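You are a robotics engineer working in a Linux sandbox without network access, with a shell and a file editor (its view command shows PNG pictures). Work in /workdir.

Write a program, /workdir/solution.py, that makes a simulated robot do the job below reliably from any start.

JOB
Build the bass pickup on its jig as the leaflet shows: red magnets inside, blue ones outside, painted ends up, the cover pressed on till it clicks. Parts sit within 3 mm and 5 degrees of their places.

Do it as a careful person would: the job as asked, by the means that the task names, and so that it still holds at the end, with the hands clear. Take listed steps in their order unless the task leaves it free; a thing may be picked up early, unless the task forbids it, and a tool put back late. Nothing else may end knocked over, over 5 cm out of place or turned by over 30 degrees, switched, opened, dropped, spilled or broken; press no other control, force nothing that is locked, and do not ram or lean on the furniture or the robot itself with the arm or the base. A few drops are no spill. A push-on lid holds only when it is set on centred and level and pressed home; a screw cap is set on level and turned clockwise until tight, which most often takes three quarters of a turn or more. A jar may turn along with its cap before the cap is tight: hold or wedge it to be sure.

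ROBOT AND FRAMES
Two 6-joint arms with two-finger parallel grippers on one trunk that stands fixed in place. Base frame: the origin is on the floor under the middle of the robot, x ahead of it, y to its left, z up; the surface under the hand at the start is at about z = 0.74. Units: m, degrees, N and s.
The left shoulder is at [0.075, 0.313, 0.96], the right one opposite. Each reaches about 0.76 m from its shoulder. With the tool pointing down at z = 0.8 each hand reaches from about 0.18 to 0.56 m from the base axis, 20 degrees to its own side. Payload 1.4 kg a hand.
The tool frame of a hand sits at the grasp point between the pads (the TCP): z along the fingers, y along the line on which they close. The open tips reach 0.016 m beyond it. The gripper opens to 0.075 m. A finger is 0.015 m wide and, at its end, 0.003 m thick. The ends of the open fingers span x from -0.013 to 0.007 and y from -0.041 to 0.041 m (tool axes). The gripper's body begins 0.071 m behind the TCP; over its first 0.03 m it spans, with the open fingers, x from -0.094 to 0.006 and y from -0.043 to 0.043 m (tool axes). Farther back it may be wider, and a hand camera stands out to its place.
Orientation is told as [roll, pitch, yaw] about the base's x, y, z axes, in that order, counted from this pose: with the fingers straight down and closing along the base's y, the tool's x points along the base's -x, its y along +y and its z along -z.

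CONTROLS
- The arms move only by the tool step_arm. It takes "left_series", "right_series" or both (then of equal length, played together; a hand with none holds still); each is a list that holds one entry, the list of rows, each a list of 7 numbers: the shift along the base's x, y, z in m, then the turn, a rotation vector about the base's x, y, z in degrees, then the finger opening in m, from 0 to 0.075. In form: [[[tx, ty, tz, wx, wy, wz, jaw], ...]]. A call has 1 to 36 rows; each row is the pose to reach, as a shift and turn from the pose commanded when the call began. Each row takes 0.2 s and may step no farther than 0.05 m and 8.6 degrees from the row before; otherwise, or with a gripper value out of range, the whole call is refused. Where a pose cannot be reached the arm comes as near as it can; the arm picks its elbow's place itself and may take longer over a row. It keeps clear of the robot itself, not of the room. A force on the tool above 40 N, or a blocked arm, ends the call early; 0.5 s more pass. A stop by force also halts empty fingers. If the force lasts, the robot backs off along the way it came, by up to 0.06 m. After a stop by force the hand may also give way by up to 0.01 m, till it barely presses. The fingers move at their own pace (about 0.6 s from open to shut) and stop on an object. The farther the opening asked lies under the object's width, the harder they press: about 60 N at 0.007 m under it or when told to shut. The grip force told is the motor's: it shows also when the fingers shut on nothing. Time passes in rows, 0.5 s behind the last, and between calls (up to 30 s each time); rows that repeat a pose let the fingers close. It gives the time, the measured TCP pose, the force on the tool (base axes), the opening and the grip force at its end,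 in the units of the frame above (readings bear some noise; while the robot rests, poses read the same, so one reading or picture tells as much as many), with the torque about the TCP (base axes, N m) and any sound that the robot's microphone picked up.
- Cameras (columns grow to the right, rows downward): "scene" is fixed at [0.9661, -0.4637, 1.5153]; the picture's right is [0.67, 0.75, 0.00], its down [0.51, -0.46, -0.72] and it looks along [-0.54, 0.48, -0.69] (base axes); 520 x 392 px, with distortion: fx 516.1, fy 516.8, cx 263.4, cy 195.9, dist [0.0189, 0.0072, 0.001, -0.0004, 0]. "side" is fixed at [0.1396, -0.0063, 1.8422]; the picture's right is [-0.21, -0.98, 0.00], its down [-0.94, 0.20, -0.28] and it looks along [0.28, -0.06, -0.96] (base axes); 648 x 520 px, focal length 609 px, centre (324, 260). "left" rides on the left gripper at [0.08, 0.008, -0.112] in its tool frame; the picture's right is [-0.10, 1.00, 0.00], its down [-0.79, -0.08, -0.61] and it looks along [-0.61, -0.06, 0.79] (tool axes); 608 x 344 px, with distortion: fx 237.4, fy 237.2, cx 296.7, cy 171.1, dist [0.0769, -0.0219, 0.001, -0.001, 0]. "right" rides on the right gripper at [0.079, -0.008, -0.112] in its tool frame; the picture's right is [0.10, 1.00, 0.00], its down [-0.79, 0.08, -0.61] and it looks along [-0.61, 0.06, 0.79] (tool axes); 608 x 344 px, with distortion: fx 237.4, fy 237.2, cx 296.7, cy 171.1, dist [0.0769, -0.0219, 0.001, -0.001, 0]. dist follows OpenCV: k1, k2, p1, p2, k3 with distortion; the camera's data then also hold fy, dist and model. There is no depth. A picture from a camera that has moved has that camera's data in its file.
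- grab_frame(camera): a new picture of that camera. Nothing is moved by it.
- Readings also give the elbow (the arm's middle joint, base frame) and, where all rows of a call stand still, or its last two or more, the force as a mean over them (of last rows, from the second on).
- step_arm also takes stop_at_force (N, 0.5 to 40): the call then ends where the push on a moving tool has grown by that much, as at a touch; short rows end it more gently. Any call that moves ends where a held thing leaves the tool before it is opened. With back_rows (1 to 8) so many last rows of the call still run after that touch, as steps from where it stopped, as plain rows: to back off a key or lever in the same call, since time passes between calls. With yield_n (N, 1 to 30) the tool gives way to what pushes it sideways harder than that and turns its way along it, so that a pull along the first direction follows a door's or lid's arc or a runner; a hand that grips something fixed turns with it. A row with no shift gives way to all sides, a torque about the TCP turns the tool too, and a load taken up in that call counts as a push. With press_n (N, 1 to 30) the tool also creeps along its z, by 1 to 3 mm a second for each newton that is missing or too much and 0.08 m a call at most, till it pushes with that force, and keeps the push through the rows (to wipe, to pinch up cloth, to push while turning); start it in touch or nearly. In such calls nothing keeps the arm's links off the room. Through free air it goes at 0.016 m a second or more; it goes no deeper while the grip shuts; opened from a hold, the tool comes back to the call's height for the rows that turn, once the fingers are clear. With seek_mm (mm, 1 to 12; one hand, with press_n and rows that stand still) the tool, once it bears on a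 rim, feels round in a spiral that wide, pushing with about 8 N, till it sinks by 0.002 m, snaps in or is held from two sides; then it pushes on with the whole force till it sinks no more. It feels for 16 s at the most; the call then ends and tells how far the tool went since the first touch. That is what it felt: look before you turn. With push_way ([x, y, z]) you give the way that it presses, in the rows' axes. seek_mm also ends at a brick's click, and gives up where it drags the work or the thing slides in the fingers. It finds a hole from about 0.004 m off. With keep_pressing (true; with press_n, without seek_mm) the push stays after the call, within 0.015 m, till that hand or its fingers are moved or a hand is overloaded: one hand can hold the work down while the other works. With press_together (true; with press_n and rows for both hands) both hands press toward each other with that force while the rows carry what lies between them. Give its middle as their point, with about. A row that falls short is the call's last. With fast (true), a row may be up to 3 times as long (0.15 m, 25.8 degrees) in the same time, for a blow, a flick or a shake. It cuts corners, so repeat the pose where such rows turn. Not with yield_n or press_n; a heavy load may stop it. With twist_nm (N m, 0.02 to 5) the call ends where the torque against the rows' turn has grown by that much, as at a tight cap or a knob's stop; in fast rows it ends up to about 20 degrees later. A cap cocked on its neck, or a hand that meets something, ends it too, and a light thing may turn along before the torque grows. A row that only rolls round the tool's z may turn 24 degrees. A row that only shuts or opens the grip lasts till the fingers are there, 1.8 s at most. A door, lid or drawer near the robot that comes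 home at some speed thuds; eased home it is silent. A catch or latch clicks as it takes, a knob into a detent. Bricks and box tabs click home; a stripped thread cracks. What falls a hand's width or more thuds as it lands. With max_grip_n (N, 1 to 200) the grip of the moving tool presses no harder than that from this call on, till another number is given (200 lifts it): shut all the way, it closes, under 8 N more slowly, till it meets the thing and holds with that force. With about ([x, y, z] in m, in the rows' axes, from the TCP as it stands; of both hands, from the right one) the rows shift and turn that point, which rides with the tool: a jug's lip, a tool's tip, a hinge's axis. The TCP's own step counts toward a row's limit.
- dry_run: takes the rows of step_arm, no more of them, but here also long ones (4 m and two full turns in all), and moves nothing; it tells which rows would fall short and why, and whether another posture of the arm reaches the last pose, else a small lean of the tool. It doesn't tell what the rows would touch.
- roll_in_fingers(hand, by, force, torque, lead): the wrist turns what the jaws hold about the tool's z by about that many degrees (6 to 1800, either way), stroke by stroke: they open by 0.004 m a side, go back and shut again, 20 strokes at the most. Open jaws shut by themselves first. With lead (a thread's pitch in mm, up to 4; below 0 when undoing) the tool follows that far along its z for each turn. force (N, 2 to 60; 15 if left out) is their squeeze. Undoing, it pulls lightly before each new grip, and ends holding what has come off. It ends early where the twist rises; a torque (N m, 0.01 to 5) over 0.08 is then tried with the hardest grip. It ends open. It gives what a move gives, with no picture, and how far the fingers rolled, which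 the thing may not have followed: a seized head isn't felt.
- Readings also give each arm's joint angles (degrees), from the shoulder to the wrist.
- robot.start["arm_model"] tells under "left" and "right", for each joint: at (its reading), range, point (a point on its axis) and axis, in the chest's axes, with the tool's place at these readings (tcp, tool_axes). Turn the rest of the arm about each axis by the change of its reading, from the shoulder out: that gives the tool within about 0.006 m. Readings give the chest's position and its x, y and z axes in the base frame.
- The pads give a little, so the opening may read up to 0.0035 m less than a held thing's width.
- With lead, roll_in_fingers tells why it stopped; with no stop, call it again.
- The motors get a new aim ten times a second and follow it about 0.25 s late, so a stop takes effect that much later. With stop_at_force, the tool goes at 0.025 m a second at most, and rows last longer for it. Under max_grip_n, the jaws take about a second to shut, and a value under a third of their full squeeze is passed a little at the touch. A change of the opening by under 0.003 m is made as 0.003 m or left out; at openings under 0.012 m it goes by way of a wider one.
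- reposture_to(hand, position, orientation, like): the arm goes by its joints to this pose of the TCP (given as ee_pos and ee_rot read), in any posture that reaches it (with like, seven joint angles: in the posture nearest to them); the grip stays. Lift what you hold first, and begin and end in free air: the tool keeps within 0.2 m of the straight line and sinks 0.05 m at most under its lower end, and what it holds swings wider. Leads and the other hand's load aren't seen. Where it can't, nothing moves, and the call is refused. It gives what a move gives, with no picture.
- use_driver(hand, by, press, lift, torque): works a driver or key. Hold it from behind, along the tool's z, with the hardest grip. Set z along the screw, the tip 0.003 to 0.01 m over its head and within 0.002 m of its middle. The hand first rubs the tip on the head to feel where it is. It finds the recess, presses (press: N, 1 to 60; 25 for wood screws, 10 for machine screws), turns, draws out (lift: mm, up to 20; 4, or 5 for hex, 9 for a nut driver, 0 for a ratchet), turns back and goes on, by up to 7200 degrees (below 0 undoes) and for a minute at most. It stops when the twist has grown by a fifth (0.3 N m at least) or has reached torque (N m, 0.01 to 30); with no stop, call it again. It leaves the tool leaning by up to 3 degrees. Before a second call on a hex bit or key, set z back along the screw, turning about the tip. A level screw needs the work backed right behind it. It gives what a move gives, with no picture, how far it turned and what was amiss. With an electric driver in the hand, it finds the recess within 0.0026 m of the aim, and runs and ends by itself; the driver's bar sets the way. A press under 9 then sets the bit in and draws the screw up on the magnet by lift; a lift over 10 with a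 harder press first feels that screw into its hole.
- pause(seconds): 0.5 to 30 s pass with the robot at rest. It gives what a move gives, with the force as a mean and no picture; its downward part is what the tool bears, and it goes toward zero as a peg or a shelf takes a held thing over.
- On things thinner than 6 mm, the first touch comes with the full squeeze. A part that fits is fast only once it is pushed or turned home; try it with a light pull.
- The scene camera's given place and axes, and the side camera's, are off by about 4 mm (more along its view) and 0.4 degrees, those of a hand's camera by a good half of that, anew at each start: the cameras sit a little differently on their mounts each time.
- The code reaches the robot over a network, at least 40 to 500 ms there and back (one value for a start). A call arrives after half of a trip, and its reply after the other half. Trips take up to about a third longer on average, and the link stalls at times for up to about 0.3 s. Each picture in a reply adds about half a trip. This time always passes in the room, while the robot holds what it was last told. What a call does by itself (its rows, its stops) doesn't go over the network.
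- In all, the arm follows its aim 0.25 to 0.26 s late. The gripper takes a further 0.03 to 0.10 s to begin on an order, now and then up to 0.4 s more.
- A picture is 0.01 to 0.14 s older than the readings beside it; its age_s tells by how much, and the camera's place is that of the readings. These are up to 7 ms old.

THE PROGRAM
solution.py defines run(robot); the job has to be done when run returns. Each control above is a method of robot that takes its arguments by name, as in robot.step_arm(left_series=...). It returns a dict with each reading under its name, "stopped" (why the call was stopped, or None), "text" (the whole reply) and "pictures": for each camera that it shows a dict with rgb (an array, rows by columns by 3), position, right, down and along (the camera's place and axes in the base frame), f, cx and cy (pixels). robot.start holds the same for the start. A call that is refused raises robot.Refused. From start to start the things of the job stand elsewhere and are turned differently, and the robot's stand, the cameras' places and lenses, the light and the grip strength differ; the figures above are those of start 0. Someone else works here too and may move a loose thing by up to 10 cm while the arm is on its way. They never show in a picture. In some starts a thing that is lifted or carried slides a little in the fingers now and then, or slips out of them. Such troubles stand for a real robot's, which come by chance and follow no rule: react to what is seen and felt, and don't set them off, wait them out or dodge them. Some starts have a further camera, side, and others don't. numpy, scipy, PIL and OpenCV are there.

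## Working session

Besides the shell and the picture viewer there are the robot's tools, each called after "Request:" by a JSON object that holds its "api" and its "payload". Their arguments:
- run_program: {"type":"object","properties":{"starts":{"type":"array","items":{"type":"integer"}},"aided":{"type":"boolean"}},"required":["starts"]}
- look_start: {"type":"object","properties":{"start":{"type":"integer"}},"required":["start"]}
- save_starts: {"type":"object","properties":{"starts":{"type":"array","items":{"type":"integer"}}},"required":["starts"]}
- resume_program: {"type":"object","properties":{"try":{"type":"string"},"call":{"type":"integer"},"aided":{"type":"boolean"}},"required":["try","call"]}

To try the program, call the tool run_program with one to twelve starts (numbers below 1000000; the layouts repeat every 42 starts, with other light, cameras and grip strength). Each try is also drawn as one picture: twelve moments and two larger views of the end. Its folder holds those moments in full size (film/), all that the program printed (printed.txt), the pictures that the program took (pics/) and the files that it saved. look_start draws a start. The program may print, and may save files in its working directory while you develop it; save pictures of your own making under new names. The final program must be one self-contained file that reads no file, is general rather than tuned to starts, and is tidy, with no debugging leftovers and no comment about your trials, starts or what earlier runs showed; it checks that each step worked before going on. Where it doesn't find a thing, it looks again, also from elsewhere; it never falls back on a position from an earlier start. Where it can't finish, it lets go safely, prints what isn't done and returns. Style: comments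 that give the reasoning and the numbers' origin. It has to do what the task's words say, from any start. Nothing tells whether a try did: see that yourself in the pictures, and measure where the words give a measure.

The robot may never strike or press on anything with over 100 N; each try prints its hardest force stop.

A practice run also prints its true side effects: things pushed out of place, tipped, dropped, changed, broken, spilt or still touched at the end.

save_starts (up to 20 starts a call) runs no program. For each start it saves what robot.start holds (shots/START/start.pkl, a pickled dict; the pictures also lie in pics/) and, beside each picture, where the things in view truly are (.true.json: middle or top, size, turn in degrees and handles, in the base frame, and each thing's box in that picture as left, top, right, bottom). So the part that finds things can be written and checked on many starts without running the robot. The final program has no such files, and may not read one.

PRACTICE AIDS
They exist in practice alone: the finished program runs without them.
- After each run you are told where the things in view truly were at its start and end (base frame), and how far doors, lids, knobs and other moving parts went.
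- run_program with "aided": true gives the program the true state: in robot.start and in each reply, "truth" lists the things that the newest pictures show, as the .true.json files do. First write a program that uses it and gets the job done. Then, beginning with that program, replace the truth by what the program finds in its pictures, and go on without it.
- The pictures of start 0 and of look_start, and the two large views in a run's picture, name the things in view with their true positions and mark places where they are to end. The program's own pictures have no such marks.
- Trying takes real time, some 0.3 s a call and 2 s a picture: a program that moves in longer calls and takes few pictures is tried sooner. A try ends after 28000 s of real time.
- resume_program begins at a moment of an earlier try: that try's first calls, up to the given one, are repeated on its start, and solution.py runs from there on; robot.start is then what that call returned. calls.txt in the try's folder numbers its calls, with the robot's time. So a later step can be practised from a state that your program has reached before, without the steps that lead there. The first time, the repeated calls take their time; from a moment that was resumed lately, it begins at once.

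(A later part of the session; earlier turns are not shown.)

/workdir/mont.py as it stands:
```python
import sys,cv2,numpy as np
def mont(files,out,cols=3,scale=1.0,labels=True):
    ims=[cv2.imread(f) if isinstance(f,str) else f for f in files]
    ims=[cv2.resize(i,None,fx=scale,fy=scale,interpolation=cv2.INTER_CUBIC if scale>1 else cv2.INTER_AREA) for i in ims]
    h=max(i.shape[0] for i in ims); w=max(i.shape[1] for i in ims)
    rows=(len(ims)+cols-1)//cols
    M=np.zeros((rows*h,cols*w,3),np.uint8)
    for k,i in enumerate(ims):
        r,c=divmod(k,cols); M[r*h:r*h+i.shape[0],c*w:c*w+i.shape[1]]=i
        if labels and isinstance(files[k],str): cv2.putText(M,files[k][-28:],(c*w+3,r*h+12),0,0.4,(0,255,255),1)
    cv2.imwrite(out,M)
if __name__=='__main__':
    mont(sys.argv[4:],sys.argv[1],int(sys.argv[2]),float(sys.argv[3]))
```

Request:
{"api": "run_program", "payload": {"starts": [200,201,202,203,204,205,206,207,208,209,210,211]}}

```text
start 200: the program ran to its end; ended at 542 s after 293 calls; force stops 0; side effects: none; picture: runs/041_start200/film.png
truly, at the start (base frame, m): brass baseplate middle [0.384, 0.207, 0.756], turned -174.0 degrees; copper coil middle [0.455, -0.223, 0.759], turned -134.0 degrees; short magnet middle [0.388, -0.275, 0.752], turned 92.0 degrees; tall magnet middle [0.383, -0.354, 0.753], turned 177.0 degrees; tall magnet middle [0.386, -0.175, 0.753], turned 125.0 degrees; short magnet middle [0.44, -0.331, 0.756], turned -90.0 degrees; top plate middle [0.477, 0.162, 0.759], turned 0.0 degrees; pickup cover middle [0.47, 0.101, 0.76], turned -6.0 degrees; plate board middle [0.47, 0.165, 0.748], turned -90.0 degrees; pickup jig middle [0.47, -0.05, 0.753], turned -90.0 degrees; magnet board middle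 [0.47, -0.265, 0.746], turned -90.0 degrees; red patch plug middle [0.46, 0.335, 0.747], turned -178.0 degrees; red patch plug middle [0.5, 0.335, 0.747], turned -178.0 degrees; pickup leaflet middle [0.634, -0.05, 0.883], turned -90.0 degrees; green patch plug middle [0.54, 0.335, 0.747], turned -178.0 degrees; yellow patch plug middle [0.46, -0.436, 0.747], turned 2.0 degrees
truly, at the end (base frame, m): brass baseplate middle [0.47, -0.05, 0.763], turned 90.0 degrees; copper coil middle [0.471, -0.05, 0.768], turned -90.0 degrees; short magnet middle [0.471, -0.021, 0.773], turned 31.0 degrees; tall magnet middle [0.471, -0.06, 0.774], turned 104.0 degrees; tall magnet middle [0.471, -0.04, 0.774], turned 49.0 degrees; short magnet middle [0.471, -0.08, 0.773], turned -164.0 degrees; top plate middle [0.471, -0.051, 0.777], turned -90.0 degrees; pickup cover middle [0.47, -0.05, 0.771], turned -90.0 degrees; yellow patch plug middle [0.46, -0.436, 0.747], turned 2.0 degrees; red patch plug middle [0.46, 0.335, 0.747], turned -178.0 degrees; yellow patch plug middle [0.5, -0.436, 0.747], turned 2.0 degrees; magnet board middle [0.47, -0.265, 0.746], turned -90.0 degrees; red patch lead middle [0.481, 0.459, 0.743]; red patch plug middle [0.5, 0.335, 0.747], turned -178.0 degrees; blue patch plug middle [0.54, -0.436, 0.747], turned 2.0 degrees; yellow patch lead middle [0.48, -0.559, 0.743]
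truly, parts that move: middle fret slides from 0 (shut) to 2 (open) mm: 0 at the start, 0 to 0 on the way, 0 at the end
The pickup is built and its cover has clicked.
cpu 75 s, calls 293, t 542.4

start 201: the program ran to its end; ended at 517 s after 268 calls; force stops 0; side effects: none; picture: runs/041_start201/film.png
truly, at the start (base frame, m): brass baseplate middle [0.41, 0.306, 0.76], turned 28.0 degrees; copper coil middle [0.482, -0.304, 0.759], turned -85.0 degrees; short magnet middle [0.392, -0.214, 0.752], turned 38.0 degrees; tall magnet middle [0.389, -0.112, 0.753], turned -68.0 degrees; tall magnet middle [0.539, -0.1, 0.753], turned -95.0 degrees; short magnet middle [0.396, -0.307, 0.752], turned -174.0 degrees; top plate middle [0.477, 0.212, 0.759], turned 0.0 degrees; pickup cover middle [0.379, 0.132, 0.758], turned 25.0 degrees; plate board middle [0.47, 0.215, 0.748], turned -90.0 degrees; pickup jig middle [0.47, 0.0, 0.753], turned -90.0 degrees; red patch plug middle [0.46, 0.385, 0.747], turned -178.0 degrees; red patch plug middle [0.5, 0.385, 0.747], turned -178.0 degrees; pickup leaflet middle [0.634, 0.0, 0.883], turned -90.0 degrees; green patch plug middle [0.54, 0.385, 0.747], turned -178.0 degrees; magnet board middle [0.47, -0.215, 0.746], turned -90.0 degrees; green patch plug middle [0.58, 0.385, 0.747], turned -178.0 degrees
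truly, at the end (base frame, m): brass baseplate middle [0.469, 0.0, 0.763], turned -90.0 degrees; copper coil middle [0.47, 0.0, 0.768], turned 90.0 degrees; short magnet middle [0.469, -0.029, 0.773], turned -39.0 degrees; tall magnet middle [0.47, 0.009, 0.774], turned -132.0 degrees; tall magnet middle [0.47, -0.01, 0.774], turned 70.0 degrees; short magnet middle [0.47, 0.029, 0.773], turned -16.0 degrees; top plate middle [0.47, 0.0, 0.777], turned -91.0 degrees; pickup cover middle [0.469, 0.0, 0.771], turned 89.0 degrees; yellow patch plug middle [0.46, -0.386, 0.747], turned 2.0 degrees; red patch plug middle [0.46, 0.385, 0.747], turned -178.0 degrees; yellow patch plug middle [0.5, -0.386, 0.747], turned -4.0 degrees; yellow patch lead middle [0.48, -0.509, 0.743]; red patch plug middle [0.5, 0.385, 0.747], turned -178.0 degrees; red patch lead middle [0.481, 0.509, 0.743]; blue patch plug middle [0.54, -0.386, 0.747], turned 2.0 degrees; magnet board middle [0.47, -0.215, 0.746], turned -90.0 degrees
The pickup is built and its cover has clicked.
cpu 71 s, calls 268, t 516.6

start 202: the program ran to its end; ended at 660 s after 334 calls; force stops 0; side effects: none; picture: runs/041_start202/film.png
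truly, at the start (base frame, m): brass baseplate middle [0.431, 0.21, 0.754], turned -106.0 degrees; copper coil middle [0.57, -0.299, 0.759], turned -72.0 degrees; short magnet middle [0.432, -0.291, 0.752], turned -105.0 degrees; tall magnet middle [0.522, -0.216, 0.753], turned 25.0 degrees; tall magnet middle [0.431, -0.388, 0.753], turned 29.0 degrees; short magnet middle [0.429, -0.257, 0.752], turned -146.0 degrees; top plate middle [0.527, 0.112, 0.759], turned 0.0 degrees; pickup cover middle [0.527, 0.042, 0.76], turned 0.0 degrees; plate board middle [0.52, 0.115, 0.748], turned -90.0 degrees; yellow patch plug middle [0.51, -0.486, 0.747], turned 2.0 degrees; pickup jig middle [0.52, -0.1, 0.753], turned -90.0 degrees; yellow patch plug middle [0.55, -0.486, 0.747], turned 2.0 degrees; yellow patch lead middle [0.53, -0.609, 0.743]; magnet board middle [0.52, -0.315, 0.746], turned -90.0 degrees; red patch plug middle [0.51, 0.285, 0.747], turned -178.0 degrees; blue patch plug middle [0.59, -0.486, 0.747], turned 2.0 degrees
truly, at the end (base frame, m): brass baseplate middle [0.519, -0.101, 0.763], turned -90.0 degrees; copper coil middle [0.52, -0.101, 0.768], turned 90.0 degrees; short magnet middle [0.52, -0.13, 0.773], turned 164.0 degrees; tall magnet middle [0.519, -0.092, 0.774], turned 80.0 degrees; tall magnet middle [0.519, -0.111, 0.774], turned -47.0 degrees; short magnet middle [0.519, -0.072, 0.773], turned 138.0 degrees; top plate middle [0.52, -0.101, 0.777], turned 90.0 degrees; pickup cover middle [0.519, -0.101, 0.771], turned 90.0 degrees; yellow patch plug middle [0.51, -0.486, 0.747], turned 2.0 degrees; magnet board middle [0.52, -0.315, 0.746], turned -90.0 degrees; red patch plug middle [0.51, 0.285, 0.747], turned -178.0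 degrees; red patch lead middle [0.531, 0.409, 0.743]; yellow patch plug middle [0.55, -0.486, 0.747], turned 2.0 degrees; red patch plug middle [0.55, 0.285, 0.747], turned -178.0 degrees; blue patch plug middle [0.59, -0.486, 0.747], turned 2.0 degrees; yellow patch lead middle [0.53, -0.609, 0.743]
The pickup is built and its cover has clicked.
cpu 118 s, calls 334, t 660.1

start 203: the program ran to its end; ended at 703 s after 305 calls; force stops 0; side effects: none; picture: runs/041_start203/film.png
truly, at the start (base frame, m): brass baseplate middle [0.547, 0.166, 0.764], turned -164.0 degrees; copper coil middle [0.553, -0.368, 0.759], turned 152.0 degrees; short magnet middle [0.446, -0.317, 0.752], turned -44.0 degrees; tall magnet middle [0.477, -0.217, 0.753], turned 144.0 degrees; tall magnet middle [0.546, -0.216, 0.753], turned -76.0 degrees; short magnet middle [0.427, -0.396, 0.752], turned -155.0 degrees; top plate middle [0.527, 0.112, 0.759], turned 0.0 degrees; pickup cover middle [0.425, 0.184, 0.756], turned -82.0 degrees; yellow patch plug middle [0.51, -0.486, 0.747], turned 2.0 degrees; red patch lead middle [0.531, 0.409, 0.743]; red patch plug middle [0.51, 0.285, 0.747], turned -178.0 degrees; yellow patch plug middle [0.55, -0.486, 0.747], turned 2.0 degrees; yellow patch lead middle [0.53, -0.609, 0.743]; magnet board middle [0.52, -0.315, 0.746], turned -90.0 degrees; red patch plug middle [0.55, 0.285, 0.747], turned -178.0 degrees; blue patch plug middle [0.59, -0.486, 0.747], turned 2.0 degrees
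truly, at the end (base frame, m): brass baseplate middle [0.519, -0.101, 0.763], turned -90.0 degrees; copper coil middle [0.519, -0.101, 0.768], turned -90.0 degrees; short magnet middle [0.519, -0.072, 0.773], turned 91.0 degrees; tall magnet middle [0.519, -0.091, 0.774], turned 69.0 degrees; tall magnet middle [0.519, -0.111, 0.774], turned 104.0 degrees; short magnet middle [0.519, -0.131, 0.773], turned 130.0 degrees; top plate middle [0.519, -0.101, 0.777], turned 90.0 degrees; pickup cover middle [0.519, -0.101, 0.771], turned -90.0 degrees; yellow patch plug middle [0.51, -0.486, 0.747], turned 2.0 degrees; red patch plug middle [0.51, 0.285, 0.747], turned -178.0 degrees; red patch lead middle [0.531, 0.409, 0.743]; magnet board middle [0.52, -0.315, 0.746], turned -90.0 degrees; red patch plug middle [0.55, 0.285, 0.747], turned -178.0 degrees; yellow patch plug middle [0.55, -0.486, 0.747], turned 2.0 degrees; green patch plug middle [0.59, 0.285, 0.747], turned -178.0 degrees; blue patch plug middle [0.59, -0.486, 0.747], turned 2.0 degrees
truly, parts that move: middle fret slides from 0 (shut) to 2 (open) mm: 0 at the start, 0 to 0 on the way, 0 at the end
The pickup is built and its cover has clicked.
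cpu 123 s, calls 305, t 702.6

start 204: the program ran to its end; ended at 716 s after 345 calls; force stops 0; side effects: none; picture: runs/041_start204/film.png
truly, at the start (base frame, m): brass baseplate middle [0.586, 0.291, 0.759], turned 114.0 degrees; copper coil middle [0.454, -0.309, 0.754], turned 172.0 degrees; short magnet middle [0.438, -0.16, 0.752], turned -65.0 degrees; tall magnet middle [0.445, -0.193, 0.753], turned 52.0 degrees; tall magnet middle [0.439, -0.111, 0.753], turned 162.0 degrees; short magnet middle [0.426, -0.248, 0.752], turned 31.0 degrees; top plate middle [0.527, 0.212, 0.759], turned 0.0 degrees; pickup cover middle [0.441, 0.306, 0.758], turned -81.0 degrees; plate board middle [0.52, 0.215, 0.748], turned -90.0 degrees; yellow patch plug middle [0.51, -0.386, 0.747], turned 2.0 degrees; red patch plug middle [0.51, 0.385, 0.747], turned -178.0 degrees; yellow patch lead middle [0.53, -0.509, 0.743]; yellow patch plug middle [0.55, -0.386, 0.747], turned 2.0 degrees; pickup jig middle [0.52, 0.0, 0.753], turned -90.0 degrees; red patch plug middle [0.55, 0.385, 0.747], turned -178.0 degrees; green patch plug middle [0.59, 0.385, 0.747], turned -178.0 degrees
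truly, at the end (base frame, m): brass baseplate middle [0.519, 0.0, 0.763], turned 90.0 degrees; copper coil middle [0.519, 0.001, 0.768], turned -90.0 degrees; short magnet middle [0.519, -0.029, 0.773], turned -139.0 degrees; tall magnet middle [0.519, -0.009, 0.774], turned -67.0 degrees; tall magnet middle [0.519, 0.01, 0.774], turned -45.0 degrees; short magnet middle [0.519, 0.029, 0.773], turned 104.0 degrees; top plate middle [0.519, 0.0, 0.777], turned -90.0 degrees; pickup cover middle [0.519, 0.0, 0.771], turned -91.0 degrees; red patch plug middle [0.51, 0.385, 0.747], turned -180.0 degrees; yellow patch plug middle [0.51, -0.386, 0.747], turned 2.0 degrees; red patch plug middle [0.543, 0.386, 0.747], turned 177.0 degrees; yellow patch plug middle [0.55, -0.386, 0.747], turned 2.0 degrees; red patch lead middle [0.53, 0.51, 0.743]; yellow patch lead middle [0.53, -0.509, 0.743]; plate board middle [0.52, 0.215, 0.748], turned -90.0 degrees; magnet board middle [0.52, -0.215, 0.746], turned -90.0 degrees
truly, parts that move: middle fret slides from 0 (shut) to 2 (open) mm: 0 at the start, 0 to 0 on the way, 0 at the end
Setback: the baseplate slipped out of the fingers
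The pickup is built and its cover has clicked.
cpu 134 s, calls 345, t 716.4

start 205: the program ran to its end; ended at 657 s after 282 calls; force stops 0; side effects: none; picture: runs/041_start205/film.png
truly, at the start (base frame, m): brass baseplate middle [0.566, 0.251, 0.757], turned -88.0 degrees; copper coil middle [0.583, -0.335, 0.759], turned 92.0 degrees; short magnet middle [0.443, -0.212, 0.752], turned 103.0 degrees; tall magnet middle [0.434, -0.348, 0.753], turned -30.0 degrees; tall magnet middle [0.49, -0.287, 0.758], turned -90.0 degrees; short magnet middle [0.517, -0.161, 0.752], turned 75.0 degrees; top plate middle [0.514, 0.165, 0.759], turned 1.0 degrees; pickup cover middle [0.515, 0.095, 0.76], turned 1.0 degrees; magnet board middle [0.52, -0.265, 0.746], turned -90.0 degrees; pickup jig middle [0.52, -0.05, 0.753], turned -90.0 degrees; red patch plug middle [0.51, 0.335, 0.747], turned -178.0 degrees; red patch lead middle [0.531, 0.459, 0.743]; pickup leaflet middle [0.684, -0.031, 0.883], turned -90.0 degrees; yellow patch plug middle [0.51, -0.436, 0.747], turned 2.0 degrees; red patch plug middle [0.55, 0.335, 0.747], turned -178.0 degrees; yellow patch plug middle [0.55, -0.436, 0.747], turned 2.0 degrees
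truly, at the end (base frame, m): brass baseplate middle [0.52, -0.05, 0.763], turned -90.0 degrees; copper coil middle [0.52, -0.05, 0.768], turned -90.0 degrees; short magnet middle [0.52, -0.021, 0.773], turned -44.0 degrees; tall magnet middle [0.52, -0.059, 0.774], turned -105.0 degrees; tall magnet middle [0.52, -0.04, 0.774], turned 135.0 degrees; short magnet middle [0.52, -0.079, 0.773], turned 121.0 degrees; top plate middle [0.52, -0.05, 0.777], turned -90.0 degrees; pickup cover middle [0.52, -0.05, 0.771], turned -90.0 degrees; red patch plug middle [0.51, 0.335, 0.747], turned -178.0 degrees; yellow patch plug middle [0.51, -0.436, 0.747], turned 2.0 degrees; red patch lead middle [0.531, 0.459, 0.743]; red patch plug middle [0.55, 0.335, 0.747], turned -178.0 degrees; yellow patch plug middle [0.55, -0.436, 0.747], turned 2.0 degrees; magnet board middle [0.52, -0.265, 0.746], turned -90.0 degrees; yellow patch lead middle [0.53, -0.559, 0.743]; green patch plug middle [0.59, 0.335, 0.747], turned -178.0 degrees
truly, parts that move: middle fret slides from 0 (shut) to 2 (open) mm: 0 at the start, 0 to 0 on the way, 0 at the end
The pickup is built and its cover has clicked.
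cpu 77 s, calls 282, t 657.3

start 206: the program ran to its end; ended at 842 s after 400 calls; force stops 0; side effects: none; picture: runs/041_start206/film.png
truly, at the start (base frame, m): brass baseplate middle [0.399, 0.228, 0.758], turned -142.0 degrees; copper coil middle [0.489, -0.184, 0.759], turned -154.0 degrees; short magnet middle [0.376, -0.273, 0.752], turned 161.0 degrees; tall magnet middle [0.384, -0.202, 0.753], turned -146.0 degrees; tall magnet middle [0.398, -0.355, 0.753], turned 47.0 degrees; short magnet middle [0.452, -0.37, 0.746], turned 124.0 degrees; top plate middle [0.477, 0.162, 0.759], turned 0.0 degrees; pickup cover middle [0.443, 0.056, 0.757], turned 178.0 degrees; magnet board middle [0.47, -0.265, 0.746], turned -90.0 degrees; pickup jig middle [0.47, -0.05, 0.753], turned -90.0 degrees; plate board middle [0.47, 0.165, 0.748], turned -90.0 degrees; pickup leaflet middle [0.634, -0.05, 0.883], turned -90.0 degrees; yellow patch plug middle [0.46, -0.436, 0.747], turned 2.0 degrees; yellow patch plug middle [0.5, -0.436, 0.747], turned 2.0 degrees; blue patch plug middle [0.54, -0.436, 0.747], turned 2.0 degrees; blue patch plug middle [0.58, -0.436, 0.747], turned 2.0 degrees
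truly, at the end (base frame, m): brass baseplate middle [0.47, -0.051, 0.763], turned 90.0 degrees; copper coil middle [0.47, -0.05, 0.768], turned -90.0 degrees; short magnet middle [0.47, -0.021, 0.773], turned 84.0 degrees; tall magnet middle [0.47, -0.041, 0.774], turned 136.0 degrees; tall magnet middle [0.47, -0.06, 0.774], turned -26.0 degrees; short magnet middle [0.47, -0.08, 0.773], turned -165.0 degrees; top plate middle [0.469, -0.05, 0.777], turned -90.0 degrees; pickup cover middle [0.47, -0.051, 0.771], turned 91.0 degrees; yellow patch plug middle [0.46, -0.436, 0.747], turned 2.0 degrees; red patch plug middle [0.46, 0.335, 0.747], turned -178.0 degrees; red patch lead middle [0.481, 0.459, 0.743]; yellow patch plug middle [0.5, -0.436, 0.747], turned 2.0 degrees; red patch plug middle [0.5, 0.335, 0.747], turned -178.0 degrees; magnet board middle [0.47, -0.265, 0.746], turned -90.0 degrees; yellow patch lead middle [0.48, -0.559, 0.743]; blue patch plug middle [0.54, -0.436, 0.747], turned 2.0 degrees
truly, parts that move: middle fret slides from 0 (shut) to 2 (open) mm: 0 at the start, 0 to 0 on the way, 0 at the end
Setback: the blue magnet is not where it was
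The pickup is built and its cover has clicked.
cpu 143 s, calls 400, t 841.9

start 207: the program ran to its end; ended at 1133 s after 527 calls; force stops 0; side effects: none; picture: runs/041_start207/film.png
truly, at the start (base frame, m): brass baseplate middle [0.439, 0.256, 0.757], turned 15.0 degrees; copper coil middle [0.561, -0.239, 0.759], turned -86.0 degrees; short magnet middle [0.425, -0.289, 0.752], turned -113.0 degrees; tall magnet middle [0.565, -0.167, 0.753], turned 150.0 degrees; tall magnet middle [0.548, -0.359, 0.753], turned -57.0 degrees; short magnet middle [0.426, -0.356, 0.752], turned 39.0 degrees; top plate middle [0.527, 0.162, 0.759], turned 0.0 degrees; pickup cover middle [0.527, 0.092, 0.76], turned 0.0 degrees; red patch plug middle [0.51, 0.335, 0.747], turned -178.0 degrees; red patch lead middle [0.531, 0.459, 0.743]; yellow patch plug middle [0.51, -0.436, 0.747], turned 2.0 degrees; red patch plug middle [0.55, 0.335, 0.747], turned -178.0 degrees; yellow patch lead middle [0.53, -0.559, 0.743]; yellow patch plug middle [0.55, -0.436, 0.747], turned 2.0 degrees; green patch plug middle [0.59, 0.335, 0.747], turned -178.0 degrees; green patch lead middle [0.61, 0.459, 0.743]
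truly, at the end (base frame, m): brass baseplate middle [0.52, -0.051, 0.763], turned -90.0 degrees; copper coil middle [0.519, -0.05, 0.768], turned 90.0 degrees; short magnet middle [0.519, -0.079, 0.773], turned 176.0 degrees; tall magnet middle [0.519, -0.06, 0.774], turned 165.0 degrees; tall magnet middle [0.519, -0.04, 0.774], turned 165.0 degrees; short magnet middle [0.519, -0.021, 0.773], turned 179.0 degrees; top plate middle [0.519, -0.05, 0.777], turned -89.0 degrees; pickup cover middle [0.52, -0.051, 0.771], turned -89.0 degrees; yellow patch plug middle [0.51, -0.436, 0.747], turned 2.0 degrees; red patch plug middle [0.51, 0.335, 0.747], turned -178.0 degrees; magnet board middle [0.52, -0.265, 0.746], turned -90.0 degrees; yellow patch plug middle [0.55, -0.436, 0.747], turned 2.0 degrees; red patch lead middle [0.531, 0.459, 0.743]; red patch plug middle [0.55, 0.335, 0.747], turned -178.0 degrees; yellow patch lead middle [0.53, -0.559, 0.743]; blue patch plug middle [0.59, -0.436, 0.747], turned 2.0 degrees
truly, parts that move: middle fret slides from 0 (shut) to 2 (open) mm: 0 at the start, 0 to 0 on the way, 0 at the end
Setback: the blue magnet does not go down
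The pickup is built and its cover has clicked.
cpu 126 s, calls 527, t 1132.9

start 208: the program ran to its end; ended at 730 s after 384 calls; force stops 0; side effects: none; picture: runs/041_start208/film.png
truly, at the start (base frame, m): brass baseplate middle [0.457, 0.32, 0.762], turned -26.0 degrees; copper coil middle [0.559, -0.235, 0.759], turned 50.0 degrees; short magnet middle [0.429, -0.224, 0.752], turned -147.0 degrees; tall magnet middle [0.442, -0.116, 0.753], turned 33.0 degrees; tall magnet middle [0.462, -0.259, 0.753], turned -179.0 degrees; short magnet middle [0.523, -0.064, 0.752], turned -27.0 degrees; top plate middle [0.509, 0.258, 0.759], turned 5.0 degrees; pickup cover middle [0.514, 0.188, 0.76], turned 5.0 degrees; plate board middle [0.502, 0.26, 0.748], turned -85.0 degrees; pickup jig middle [0.52, 0.05, 0.753], turned -90.0 degrees; yellow patch lead middle [0.53, -0.459, 0.743]; yellow patch plug middle [0.51, -0.336, 0.747], turned 2.0 degrees; yellow patch plug middle [0.55, -0.336, 0.747], turned 2.0 degrees; blue patch plug middle [0.59, -0.336, 0.747], turned 2.0 degrees; blue patch lead middle [0.61, -0.459, 0.743]; pickup leaflet middle [0.684, 0.05, 0.883], turned -90.0 degrees
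truly, at the end (base frame, m): brass baseplate middle [0.52, 0.049, 0.763], turned -90.0 degrees; copper coil middle [0.519, 0.05, 0.768], turned 90.0 degrees; short magnet middle [0.519, 0.02, 0.773], turned -72.0 degrees; tall magnet middle [0.519, 0.059, 0.774], turned -87.0 degrees; tall magnet middle [0.519, 0.04, 0.774], turned -118.0 degrees; short magnet middle [0.519, 0.079, 0.773], turned -16.0 degrees; top plate middle [0.519, 0.05, 0.777], turned -90.0 degrees; pickup cover middle [0.52, 0.049, 0.771], turned -89.0 degrees; red patch plug middle [0.51, 0.435, 0.747], turned -178.0 degrees; plate board middle [0.502, 0.26, 0.748], turned -85.0 degrees; yellow patch plug middle [0.51, -0.336, 0.747], turned 2.0 degrees; red patch plug middle [0.55, 0.435, 0.747], turned -178.0 degrees; yellow patch lead middle [0.53, -0.459, 0.743]; yellow patch plug middle [0.55, -0.336, 0.747], turned 2.0 degrees; red patch lead middle [0.531, 0.559, 0.743]; green patch plug middle [0.59, 0.435, 0.747], turned -178.0 degrees
Setback: the blue magnet is not where it was
The pickup is built and its cover has clicked.
cpu 106 s, calls 384, t 729.9

start 209: the program ran to its end; ended at 513 s after 251 calls; force stops 0; side effects: none; picture: runs/041_start209/film.png
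truly, at the start (base frame, m): brass baseplate middle [0.404, 0.354, 0.759], turned 176.0 degrees; copper coil middle [0.51, -0.102, 0.759], turned 73.0 degrees; short magnet middle [0.423, -0.072, 0.752], turned 109.0 degrees; tall magnet middle [0.482, -0.26, 0.753], turned 63.0 degrees; tall magnet middle [0.414, -0.261, 0.753], turned 43.0 degrees; short magnet middle [0.38, -0.142, 0.752], turned -55.0 degrees; top plate middle [0.462, 0.25, 0.759], turned -6.0 degrees; pickup cover middle [0.454, 0.181, 0.76], turned -6.0 degrees; plate board middle [0.455, 0.254, 0.748], turned -96.0 degrees; magnet board middle [0.47, -0.165, 0.746], turned -90.0 degrees; pickup jig middle [0.47, 0.05, 0.753], turned -90.0 degrees; pickup leaflet middle [0.634, 0.05, 0.883], turned -90.0 degrees; yellow patch plug middle [0.46, -0.336, 0.747], turned 2.0 degrees; red patch plug middle [0.46, 0.435, 0.747], turned -178.0 degrees; yellow patch plug middle [0.5, -0.336, 0.747], turned 2.0 degrees; red patch plug middle [0.5, 0.435, 0.747], turned -178.0 degrees
truly, at the end (base frame, m): brass baseplate middle [0.47, 0.049, 0.763], turned 90.0 degrees; copper coil middle [0.469, 0.049, 0.768], turned 90.0 degrees; short magnet middle [0.469, 0.02, 0.773], turned -103.0 degrees; tall magnet middle [0.469, 0.059, 0.774], turned -73.0 degrees; tall magnet middle [0.469, 0.039, 0.774], turned -31.0 degrees; short magnet middle [0.469, 0.078, 0.773], turned -42.0 degrees; top plate middle [0.469, 0.05, 0.777], turned -90.0 degrees; pickup cover middle [0.47, 0.049, 0.771], turned -90.0 degrees; yellow patch plug middle [0.46, -0.336, 0.747], turned 2.0 degrees; red patch plug middle [0.46, 0.435, 0.747], turned -178.0 degrees; yellow patch lead middle [0.48, -0.459, 0.743];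 yellow patch plug middle [0.5, -0.336, 0.747], turned 2.0 degrees; red patch plug middle [0.5, 0.435, 0.747], turned -178.0 degrees; plate board middle [0.456, 0.254, 0.748], turned -96.0 degrees; red patch lead middle [0.481, 0.559, 0.743]; blue patch plug middle [0.54, -0.336, 0.747], turned 2.0 degrees
truly, parts that move: middle fret slides from 0 (shut) to 2 (open) mm: 0 at the start, 0 to 0 on the way, 0 at the end
The pickup is built and its cover has clicked.
cpu 70 s, calls 251, t 512.8

start 210: the program ran to its end; ended at 627 s after 325 calls; force stops 0; side effects: none; picture: runs/041_start210/film.png
truly, at the start (base frame, m): brass baseplate middle [0.513, 0.284, 0.764], turned 5.0 degrees; copper coil middle [0.511, -0.307, 0.759], turned -106.0 degrees; short magnet middle [0.524, -0.116, 0.752], turned -8.0 degrees; tall magnet middle [0.49, -0.149, 0.758], turned -90.0 degrees; tall magnet middle [0.473, -0.11, 0.753], turned 113.0 degrees; short magnet middle [0.43, -0.297, 0.752], turned -108.0 degrees; top plate middle [0.519, 0.213, 0.759], turned 5.0 degrees; pickup cover middle [0.484, 0.139, 0.76], turned -23.0 degrees; yellow patch plug middle [0.51, -0.386, 0.747], turned -85.0 degrees; red patch lead middle [0.531, 0.509, 0.743]; red patch plug middle [0.51, 0.385, 0.747], turned -178.0 degrees; yellow patch lead middle [0.53, -0.509, 0.743]; yellow patch plug middle [0.55, -0.386, 0.747], turned 2.0 degrees; red patch plug middle [0.55, 0.385, 0.747], turned -178.0 degrees; blue patch plug middle [0.59, -0.386, 0.747], turned 2.0 degrees; green patch lead middle [0.61, 0.509, 0.743]
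truly, at the end (base frame, m): brass baseplate middle [0.52, 0.0, 0.763], turned -90.0 degrees; copper coil middle [0.521, -0.001, 0.768], turned -90.0 degrees; short magnet middle [0.521, -0.03, 0.773], turned 162.0 degrees; tall magnet middle [0.52, -0.01, 0.774], turned 107.0 degrees; tall magnet middle [0.521, 0.009, 0.774], turned 171.0 degrees; short magnet middle [0.521, 0.028, 0.773], turned 17.0 degrees; top plate middle [0.52, -0.001, 0.777], turned -90.0 degrees; pickup cover middle [0.52, 0.0, 0.771], turned -90.0 degrees; yellow patch plug middle [0.51, -0.386, 0.747], turned 2.0 degrees; red patch plug middle [0.51, 0.385, 0.747], turned -178.0 degrees; yellow patch plug middle [0.55, -0.386, 0.747], turned 2.0 degrees; yellow patch lead middle [0.53, -0.509, 0.743]; red patch plug middle [0.55, 0.385, 0.747], turned -178.0 degrees; red patch lead middle [0.531, 0.509, 0.743]; magnet board middle [0.52, -0.215, 0.746], turned -90.0 degrees; plate board middle [0.512, 0.215, 0.748], turned -85.0 degrees
truly, parts that move: middle fret slides from 0 (shut) to 2 (open) mm: 0 at the start, 0 to 0 on the way, 0 at the end
Setback: the blue magnet lies so in the hand that it can't go to its seat
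The pickup is built and its cover has clicked.
cpu 86 s, calls 325, t 626.5

start 211: the program ran to its end; ended at 503 s after 274 calls; force stops 0; side effects: none; picture: runs/041_start211/film.png
truly, at the start (base frame, m): brass baseplate middle [0.381, 0.245, 0.756], turned 137.0 degrees; copper coil middle [0.52, -0.31, 0.759], turned 25.0 degrees; short magnet middle [0.357, -0.311, 0.752], turned 54.0 degrees; tall magnet middle [0.44, -0.199, 0.758], turned -90.0 degrees; tall magnet middle [0.39, -0.258, 0.753], turned -96.0 degrees; short magnet middle [0.476, -0.172, 0.752], turned 94.0 degrees; top plate middle [0.477, 0.162, 0.759], turned 0.0 degrees; pickup cover middle [0.462, 0.102, 0.76], turned -176.0 degrees; yellow patch plug middle [0.46, -0.436, 0.747], turned 2.0 degrees; plate board middle [0.47, 0.165, 0.748], turned -90.0 degrees; pickup jig middle [0.47, -0.05, 0.753], turned -90.0 degrees; yellow patch lead middle [0.48, -0.559, 0.743]; yellow patch plug middle [0.5, -0.436, 0.747], turned 2.0 degrees; blue patch plug middle [0.54, -0.436, 0.747], turned 2.0 degrees; pickup leaflet middle [0.634, -0.05, 0.883], turned -90.0 degrees; blue patch lead middle [0.56, -0.559, 0.743]
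truly, at the end (base frame, m): brass baseplate middle [0.47, -0.05, 0.763], turned 90.0 degrees; copper coil middle [0.469, -0.05, 0.768], turned 90.0 degrees; short magnet middle [0.47, -0.079, 0.773], turned -15.0 degrees; tall magnet middle [0.469, -0.04, 0.774], turned -164.0 degrees; tall magnet middle [0.47, -0.059, 0.774], turned -166.0 degrees; short magnet middle [0.469, -0.02, 0.773], turned -44.0 degrees; top plate middle [0.47, -0.05, 0.777], turned -89.0 degrees; pickup cover middle [0.47, -0.05, 0.771], turned 91.0 degrees; red patch plug middle [0.46, 0.335, 0.747], turned -178.0 degrees; red patch lead middle [0.481, 0.459, 0.743]; yellow patch plug middle [0.46, -0.436, 0.747], turned 2.0 degrees; red patch plug middle [0.5, 0.335, 0.747], turned -178.0 degrees; yellow patch plug middle [0.5, -0.436, 0.747], turned 2.0 degrees; magnet board middle [0.47, -0.266, 0.746], turned -90.0 degrees; green patch plug middle [0.54, 0.335, 0.747], turned -178.0 degrees; yellow patch lead middle [0.48, -0.559, 0.743]
truly, parts that move: middle fret slides from 0 (shut) to 2 (open) mm: 0 at the start, 0 to 0 on the way, 0 at the end
The pickup is built and its cover has clicked.
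cpu 68 s, calls 274, t 503.3
```

```bash
cd /workdir; cp -r src src_041; tail -3 o1; wc -l o1; cat nt.sh; ./nt.sh 041_start207 | cut -c1-170 | head -150
```

```text
035_start58 1149 12 8s
035_start58 1167 20 11s
035_start60 0015 6 11s
136 o1
#!/bin/bash
# nt.sh run [from to] [all]: the notes of a run, briefly
f=runs/$1/notes.txt; a=${2:-0}; b=${3:-9999}
awk -v a=$a -v b=$b '/^\[/{n=substr($1,2)+0} n>=a&&n<=b' $f | if [ -z "$4" ]; then grep -v -E "thread |descend|^  |^\[[0-9]+\] (gap|hold|deliver|down|threaded|survey)"; else cat; fi | sed -E 's/np.float64//g; s/  +/ /g' | cut -c1-150
[15] route baseplate left c4.9 lean-28 x-18 z1.5 yaw14
[42] left baseplate 0.85 -0.19 0.23
[42] route coil right c0.4 lean-12 x-10 z4.6 yaw-86
[71] left coil 0.80 -0.03 0.67
[71] route blue magnet right c0.0 lean4 x-0 z12.5 yaw-0
[98] missed
[117] missed
[138] missed
[155] missed
[174] missed
[205] missed
[222] missed
[241] missed
[242] TROUBLE the blue magnet does not go down
[253] left blue magnet [373.69 -5.34 740.04]
[267] route red magnet right c2.2 lean-0 x0 z17.5 yaw120
[311] left red magnet 0.46 -0.74 0.57
[311] route blue magnet right c0.0 lean4 x-0 z12.5 yaw0
[345] left blue magnet 0.24 -0.61 0.49
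[345] route red magnet right c0.0 lean4 x-0 z15.5 yaw60
[376] left red magnet 0.40 -0.82 0.33
[376] route blue magnet right c0.4 lean8 x-1 z12.5 yaw0
[420] missed
[449] left blue magnet 0.32 -0.44 0.81
[449] route top plate left c5.4 lean-32 x-10 z2.0 yaw-1
[475] left top plate 0.84 -0.10 1.16
[477] top plate [-0.24 0.59 0.04 -0.18 -0.00 0.18]
[477] route cover left c3.7 lean-32 x-10 z14.0 yaw-1
[504] left cover 0.66 1.35 1.51
[504] press right 24.10 -16.00 1.16
[517] pushed 4 [0.9, 1.1, 3.5] ((0.0), (27.522147892875658)) [ 1.98 1.09 20.21]
[518] pushed 10 [-1.0, -0.1, 9.7] ((0.0), (54.59615576578512)) [ 1.95 1.14 18.11]
[519] pushed 15 [0.2, 0.7, 15.7] ((0.0), (76.95167373405116)) [ 1.45 0.15 15.57]
[520] !! None | ['heard: snap']
[520] pushed 20 [-1.6, -1.5, 20.4] ((0.0), (98.60672158514335)) [ 1.17 -0.04 13.04]
[526] left cover 0.46 0.70 1.58
```

View /workdir/runs/041_start207/film.png

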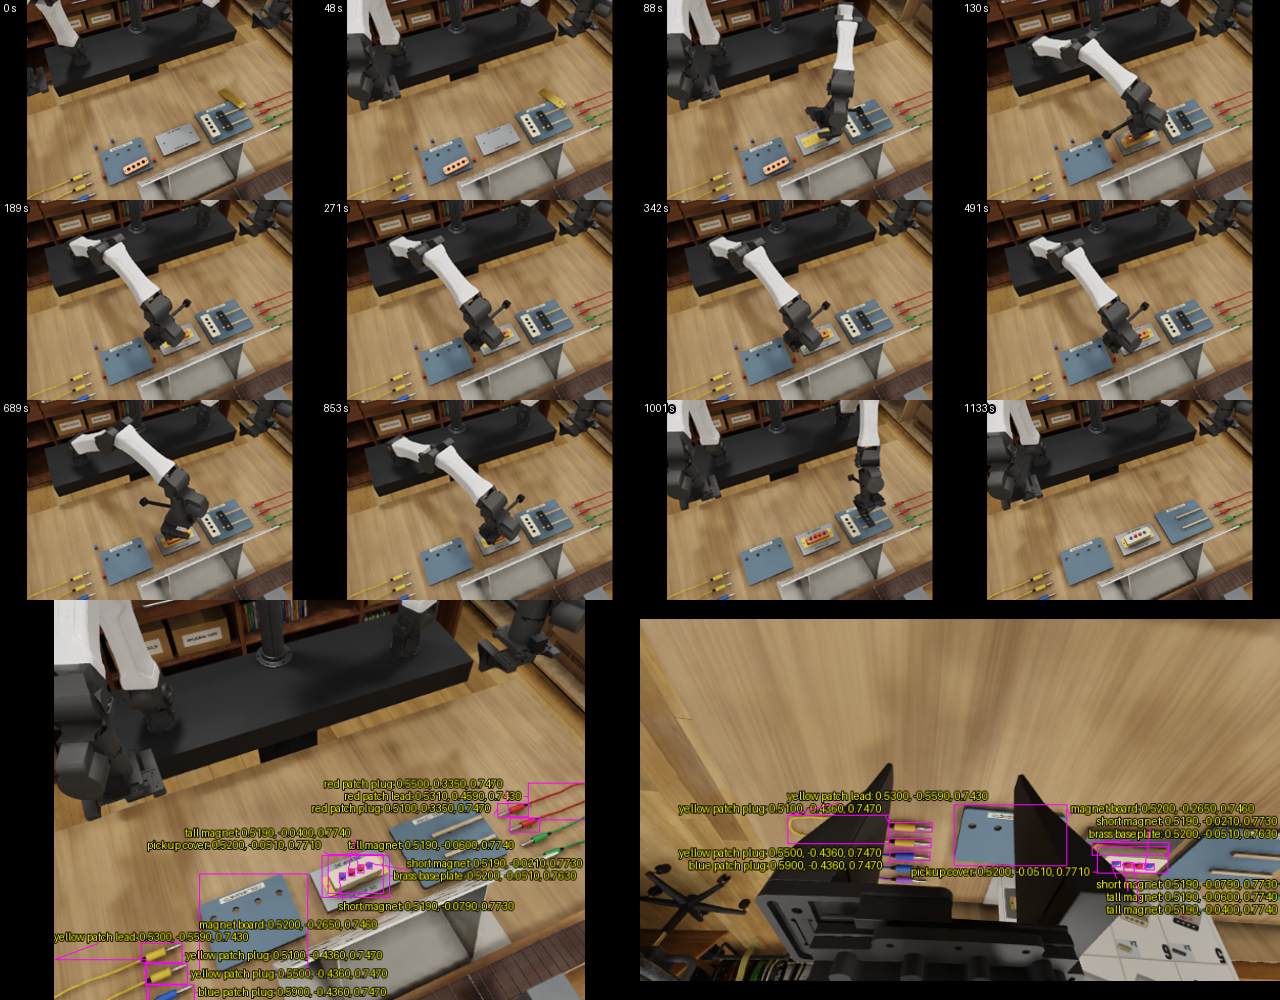

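```bash
cd /workdir && ./nt.sh 041_start207 71 242 a | head -150; cat fc.py
```

```text
[71] left coil 0.80 -0.03 0.67
[71] route blue magnet right c0.0 lean4 x-0 z12.5 yaw-0
[77] descend blue magnet [-0.08 0.27 0.30] 0.27
[78] gap 10.50
[80] hold [ 0.55 0.16 0.23 -0.02 -0.13 0.00]
[80] deliver 0.00 5.50 0.00
[84] thread [-2.14 -0.12 7.30 0.38 0.03 0.22] [ 0.00 0.87 0.00 -0.58 0.64 0.00]
[86] thread [-1.87 -0.10 7.58 0.46 -0.32 0.18] [ 0.00 0.92 0.00 -0.61 0.57 0.00]
[88] thread [-0.10 3.11 7.18 1.12 -0.84 0.13] [ 0.00 0.93 0.00 0.02 -0.01 0.00]
[90] thread [ 0.37 -0.32 -2.28 0.01 -0.91 0.13] [ 0.00 0.01 0.00 -0.08 -0.10 0.00]
[92] thread [ 0.30 -0.30 -2.29 -0.03 -0.89 -0.06] [ 0.00 0.01 0.00 -0.08 -0.08 0.00]
[94] thread [-1.27 0.41 -1.90 -0.15 -0.78 0.20] [ 0.00 -0.04 0.00 0.14 0.36 0.00]
[96] thread [-0.94 0.29 -1.87 -0.22 -0.37 0.13] [ 0.00 -0.03 0.00 0.10 0.27 0.00]
[98] thread [-2.03 0.29 -1.77 -0.17 0.11 0.48] [ 0.00 -0.07 0.00 0.15 0.60 0.00]
[98] missed
[99] deliver 0.00 5.50 0.00
[103] thread [-1.74 2.66 6.22 0.61 -0.10 -0.02] [0.00 0.75 0.00 0.08 0.47 0.00]
[105] thread [-0.72 2.60 6.15 0.61 -0.36 -0.04] [0.00 0.78 0.00 0.03 0.17 0.00]
[107] thread [ 0.10 2.34 5.51 0.58 -0.65 -0.06] [ 0.00 0.73 0.00 -0.01 -0.06 0.00]
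[109] thread [-0.04 -0.01 -1.28 -0.19 -0.67 -0.07] [ 0.00 -0.00 0.00 -0.00 0.01 0.00]
[111] thread [ 0.06 -0.06 -1.33 -0.19 -0.73 -0.18] [ 0.00 0.00 0.00 -0.02 -0.02 0.00]
[113] thread [-0.21 -0.00 -1.16 -0.18 -0.61 0.03] [ 0.00 -0.01 0.00 0.01 0.06 0.00]
[115] thread [-0.67 0.12 -1.01 -0.13 -0.38 0.01] [ 0.00 -0.02 0.00 0.05 0.20 0.00]
[117] thread [-1.57 -0.88 -1.41 -0.48 0.12 0.27] [ 0.00 -0.06 0.00 -0.12 0.49 0.00]
[117] missed
[118] deliver 0.00 5.50 0.00
[122] thread [-3.67 2.18 5.67 0.37 0.09 0.13] [0.00 0.61 0.00 0.11 1.06 0.00]
[124] thread [-1.39 1.35 4.99 0.24 -0.74 0.11] [ 0.00 0.61 0.00 -0.10 0.41 0.00]
[126] thread [ 0.10 1.17 4.53 0.20 -1.27 0.08] [ 0.00 0.61 0.00 -0.17 -0.02 0.00]
[128] thread [ 0.01 1.47 4.15 0.21 -1.27 0.07] [ 0.00 0.56 0.00 -0.07 -0.00 0.00]
[130] thread [ 0.26 -0.19 -0.83 -0.27 -1.23 0.04] [ 0.00 0.01 0.00 -0.05 -0.07 0.00]
[132] thread [ 0.14 -0.13 -0.85 -0.28 -1.28 -0.01] [ 0.00 0.01 0.00 -0.03 -0.04 0.00]
[134] thread [-0.26 0.04 -0.64 -0.25 -0.77 0.13] [ 0.00 -0.01 0.00 0.02 0.08 0.00]
[136] thread [-0.89 -0.01 -0.49 -0.25 -0.40 0.17] [ 0.00 -0.03 0.00 0.03 0.27 0.00]
[138] thread [-2.76 0.38 -0.19 -0.18 0.27 0.27] [ 0.00 -0.07 0.00 0.17 0.83 0.00]
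[138] missed
[139] deliver 0.00 5.50 0.00
[143] thread [-0.71 4.26 6.35 0.66 -0.03 -0.23] [0.00 0.80 0.00 0.38 0.13 0.00]
[145] thread [-0.30 2.98 6.96 0.40 -0.14 -0.25] [0.00 0.89 0.00 0.04 0.04 0.00]
[147] thread [-0.27 -0.57 -0.91 -0.60 -0.14 -0.27] [ 0.00 -0.01 0.00 -0.11 0.09 0.00]
[149] thread [-0.47 -0.48 -0.93 -0.66 -0.16 -0.52] [ 0.00 -0.02 0.00 -0.08 0.15 0.00]
[151] thread [-0.66 -0.50 -0.68 -0.63 -0.07 -0.23] [ 0.00 -0.03 0.00 -0.08 0.21 0.00]
[153] thread [-1.48 -0.17 -0.57 -0.57 0.16 -0.19] [ 0.00 -0.06 0.00 0.03 0.45 0.00]
[155] thread [-2.17 0.02 -0.41 -0.85 0.68 -0.12] [ 0.00 -0.07 0.00 0.09 0.66 0.00]
[155] missed
[156] deliver 0.00 5.50 0.00
[160] thread [-2.05 4.01 7.88 0.64 0.34 -0.05] [0.00 0.94 0.00 0.26 0.53 0.00]
[162] thread [-0.59 3.97 7.08 0.66 -0.06 -0.08] [0.00 0.89 0.00 0.25 0.11 0.00]
[164] thread [-0.14 3.62 8.44 0.57 -0.25 -0.09] [ 0.00 1.07 0.00 0.05 -0.01 0.00]
[166] thread [ 0.12 0.39 -0.89 -0.52 -0.32 -0.11] [ 0.00 0.00 0.00 0.08 -0.04 0.00]
[168] thread [ 0.02 0.46 -0.98 -0.55 -0.31 -0.18] [ 0.00 0.00 0.00 0.10 -0.02 0.00]
[170] thread [-0.27 0.51 -0.83 -0.50 -0.17 -0.00] [ 0.00 -0.01 0.00 0.12 0.07 0.00]
[172] thread [-0.95 0.48 -0.60 -0.52 0.18 0.01] [ 0.00 -0.04 0.00 0.14 0.28 0.00]
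[174] thread [-3.12 0.69 -0.60 -0.55 0.80 0.15] [ 0.00 -0.12 0.00 0.28 0.93 0.00]
[174] missed
[175] deliver 0.00 5.50 0.00
[179] thread [ 3.34 0.81 6.61 0.29 -0.36 -0.09] [ 0.00 0.99 0.00 -0.56 -1.00 0.00]
[181] thread [ 1.98 2.70 5.92 0.79 0.06 -0.08] [ 0.00 0.86 0.00 -0.05 -0.65 0.00]
[183] thread [ 0.79 1.43 5.21 0.55 0.31 -0.04] [ 0.00 0.73 0.00 -0.21 -0.27 0.00]
[185] thread [ 0.37 1.46 5.27 0.55 0.39 -0.04] [ 0.00 0.72 0.00 -0.19 -0.15 0.00]
[187] thread [-0.14 0.61 3.76 0.46 0.57 -0.04] [ 0.00 0.51 0.00 -0.23 0.02 0.00]
[189] thread [-0.11 -0.16 2.13 0.27 0.52 -0.04] [ 0.00 0.32 0.00 -0.26 0.03 0.00]
[191] thread [ 0.01 0.05 2.22 0.39 0.58 -0.04] [ 0.00 0.33 0.00 -0.22 -0.01 0.00]
[193] thread [ 0.00 -0.85 0.52 0.19 0.53 -0.05] [ 0.00 0.12 0.00 -0.27 0.02 0.00]
[195] thread [ 0.02 -0.09 0.35 0.45 0.53 -0.07] [ 0.00 0.10 0.00 -0.10 -0.00 0.00]
[197] thread [ 0.09 -0.23 -0.71 0.29 0.58 -0.08] [ 0.00 0.00 0.00 -0.05 -0.02 0.00]
[199] thread [-0.04 -0.22 -0.58 0.24 0.64 -0.17] [ 0.00 -0.00 0.00 -0.05 0.02 0.00]
[201] thread [-0.22 -0.34 -0.34 0.33 0.84 0.14] [ 0.00 0.01 0.00 -0.08 0.07 0.00]
[203] thread [-0.48 -0.27 -0.32 0.34 1.21 0.16] [ 0.00 0.00 0.00 -0.05 0.15 0.00]
[205] thread [-1.61 -0.93 -0.31 0.20 1.68 0.47] [ 0.00 -0.04 0.00 -0.15 0.51 0.00]
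[205] missed
[206] deliver 0.00 5.50 0.00
[210] thread [-0.05 0.56 9.45 0.16 0.11 0.01] [ 0.00 1.20 0.00 -0.69 0.02 0.00]
[212] thread [-0.33 4.32 9.88 1.03 0.05 0.00] [0.00 1.24 0.00 0.08 0.03 0.00]
[214] thread [ 0.17 0.58 -0.59 -0.18 -0.01 -0.02] [ 0.00 0.01 0.00 0.12 -0.06 0.00]
[216] thread [ 0.24 0.59 -0.59 -0.24 -0.04 -0.16] [ 0.00 0.01 0.00 0.12 -0.08 0.00]
[218] thread [-0.07 0.62 -0.55 -0.16 0.13 0.15] [ 0.00 -0.00 0.00 0.14 0.01 0.00]
[220] thread [-0.38 0.64 -0.19 -0.13 0.46 0.20] [0.00 0.02 0.00 0.13 0.11 0.00]
[222] thread [-1.71 0.30 -0.35 -0.19 1.05 0.19] [ 0.00 -0.05 0.00 0.12 0.52 0.00]
[222] missed
[223] deliver 0.00 5.50 0.00
[227] thread [ 1.40 -4.26 2.36 -0.59 -0.04 -0.09] [ 0.00 0.41 0.00 -1.23 -0.34 0.00]
[229] thread [ 0.96 -1.36 0.99 0.11 0.13 -0.11] [ 0.00 0.22 0.00 -0.47 -0.27 0.00]
[231] thread [-0.04 0.07 1.04 0.43 0.40 -0.09] [ 0.00 0.19 0.00 -0.12 0.01 0.00]
[233] thread [-0.03 -1.04 -0.81 0.21 0.37 -0.09] [ 0.00 -0.00 0.00 -0.23 0.03 0.00]
[235] thread [-0.09 -0.93 -0.83 0.12 0.39 -0.31] [ 0.00 -0.00 0.00 -0.20 0.05 0.00]
[237] thread [-0.11 -0.98 -0.64 0.22 0.50 -0.09] [ 0.00 -0.01 0.00 -0.21 0.05 0.00]
[239] thread [-0.58 -0.74 -0.44 0.24 0.92 -0.12] [ 0.00 -0.02 0.00 -0.14 0.19 0.00]
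[241] thread [-0.84 -1.06 -0.52 0.13 1.60 -0.15] [ 0.00 -0.04 0.00 -0.20 0.28 0.00]
[241] missed
[242] TROUBLE the blue magnet does not go down
"""fc.py run cols zoom call:x0,y0,x1,y1 ... -> v/m.png (crops of the annotated pictures; box in raw pixels)"""
import sys,glob,cv2
from mont import mont
d=sorted(glob.glob(f'/workdir/runs/{sys.argv[1]}*'))[0];ims=[];z=float(sys.argv[3]);box=None
for a in sys.argv[4:]:
    k=a.split(':')[0];box=list(map(int,a.split(':')[1].split(','))) if ':' in a else box
    k=str(min(int(f[-7:-4]) for f in glob.glob(d+'/fits/*') if int(f[-7:-4])>=int(k)));im=cv2.imread(f'{d}/fits/{int(k):03d}.jpg')
    if box:im=im[2*box[1]:2*box[3],2*box[0]:2*box[2]]
    im=cv2.resize(im,None,fx=z/2,fy=z/2,interpolation=cv2.INTER_CUBIC if z>2 else cv2.INTER_AREA);cv2.putText(im,k,(2,im.shape[0]-4),0,.45,(0,255,255),1);ims.append(im)
mont(ims,'v/m.png',int(sys.argv[2]),1)
```

```bash
cd /workdir && python fc.py 041_start207 4 5 80:265,120,335,190 90 98 109 130 147 166 197 214 233 241 335
```

```text
(no output)
```

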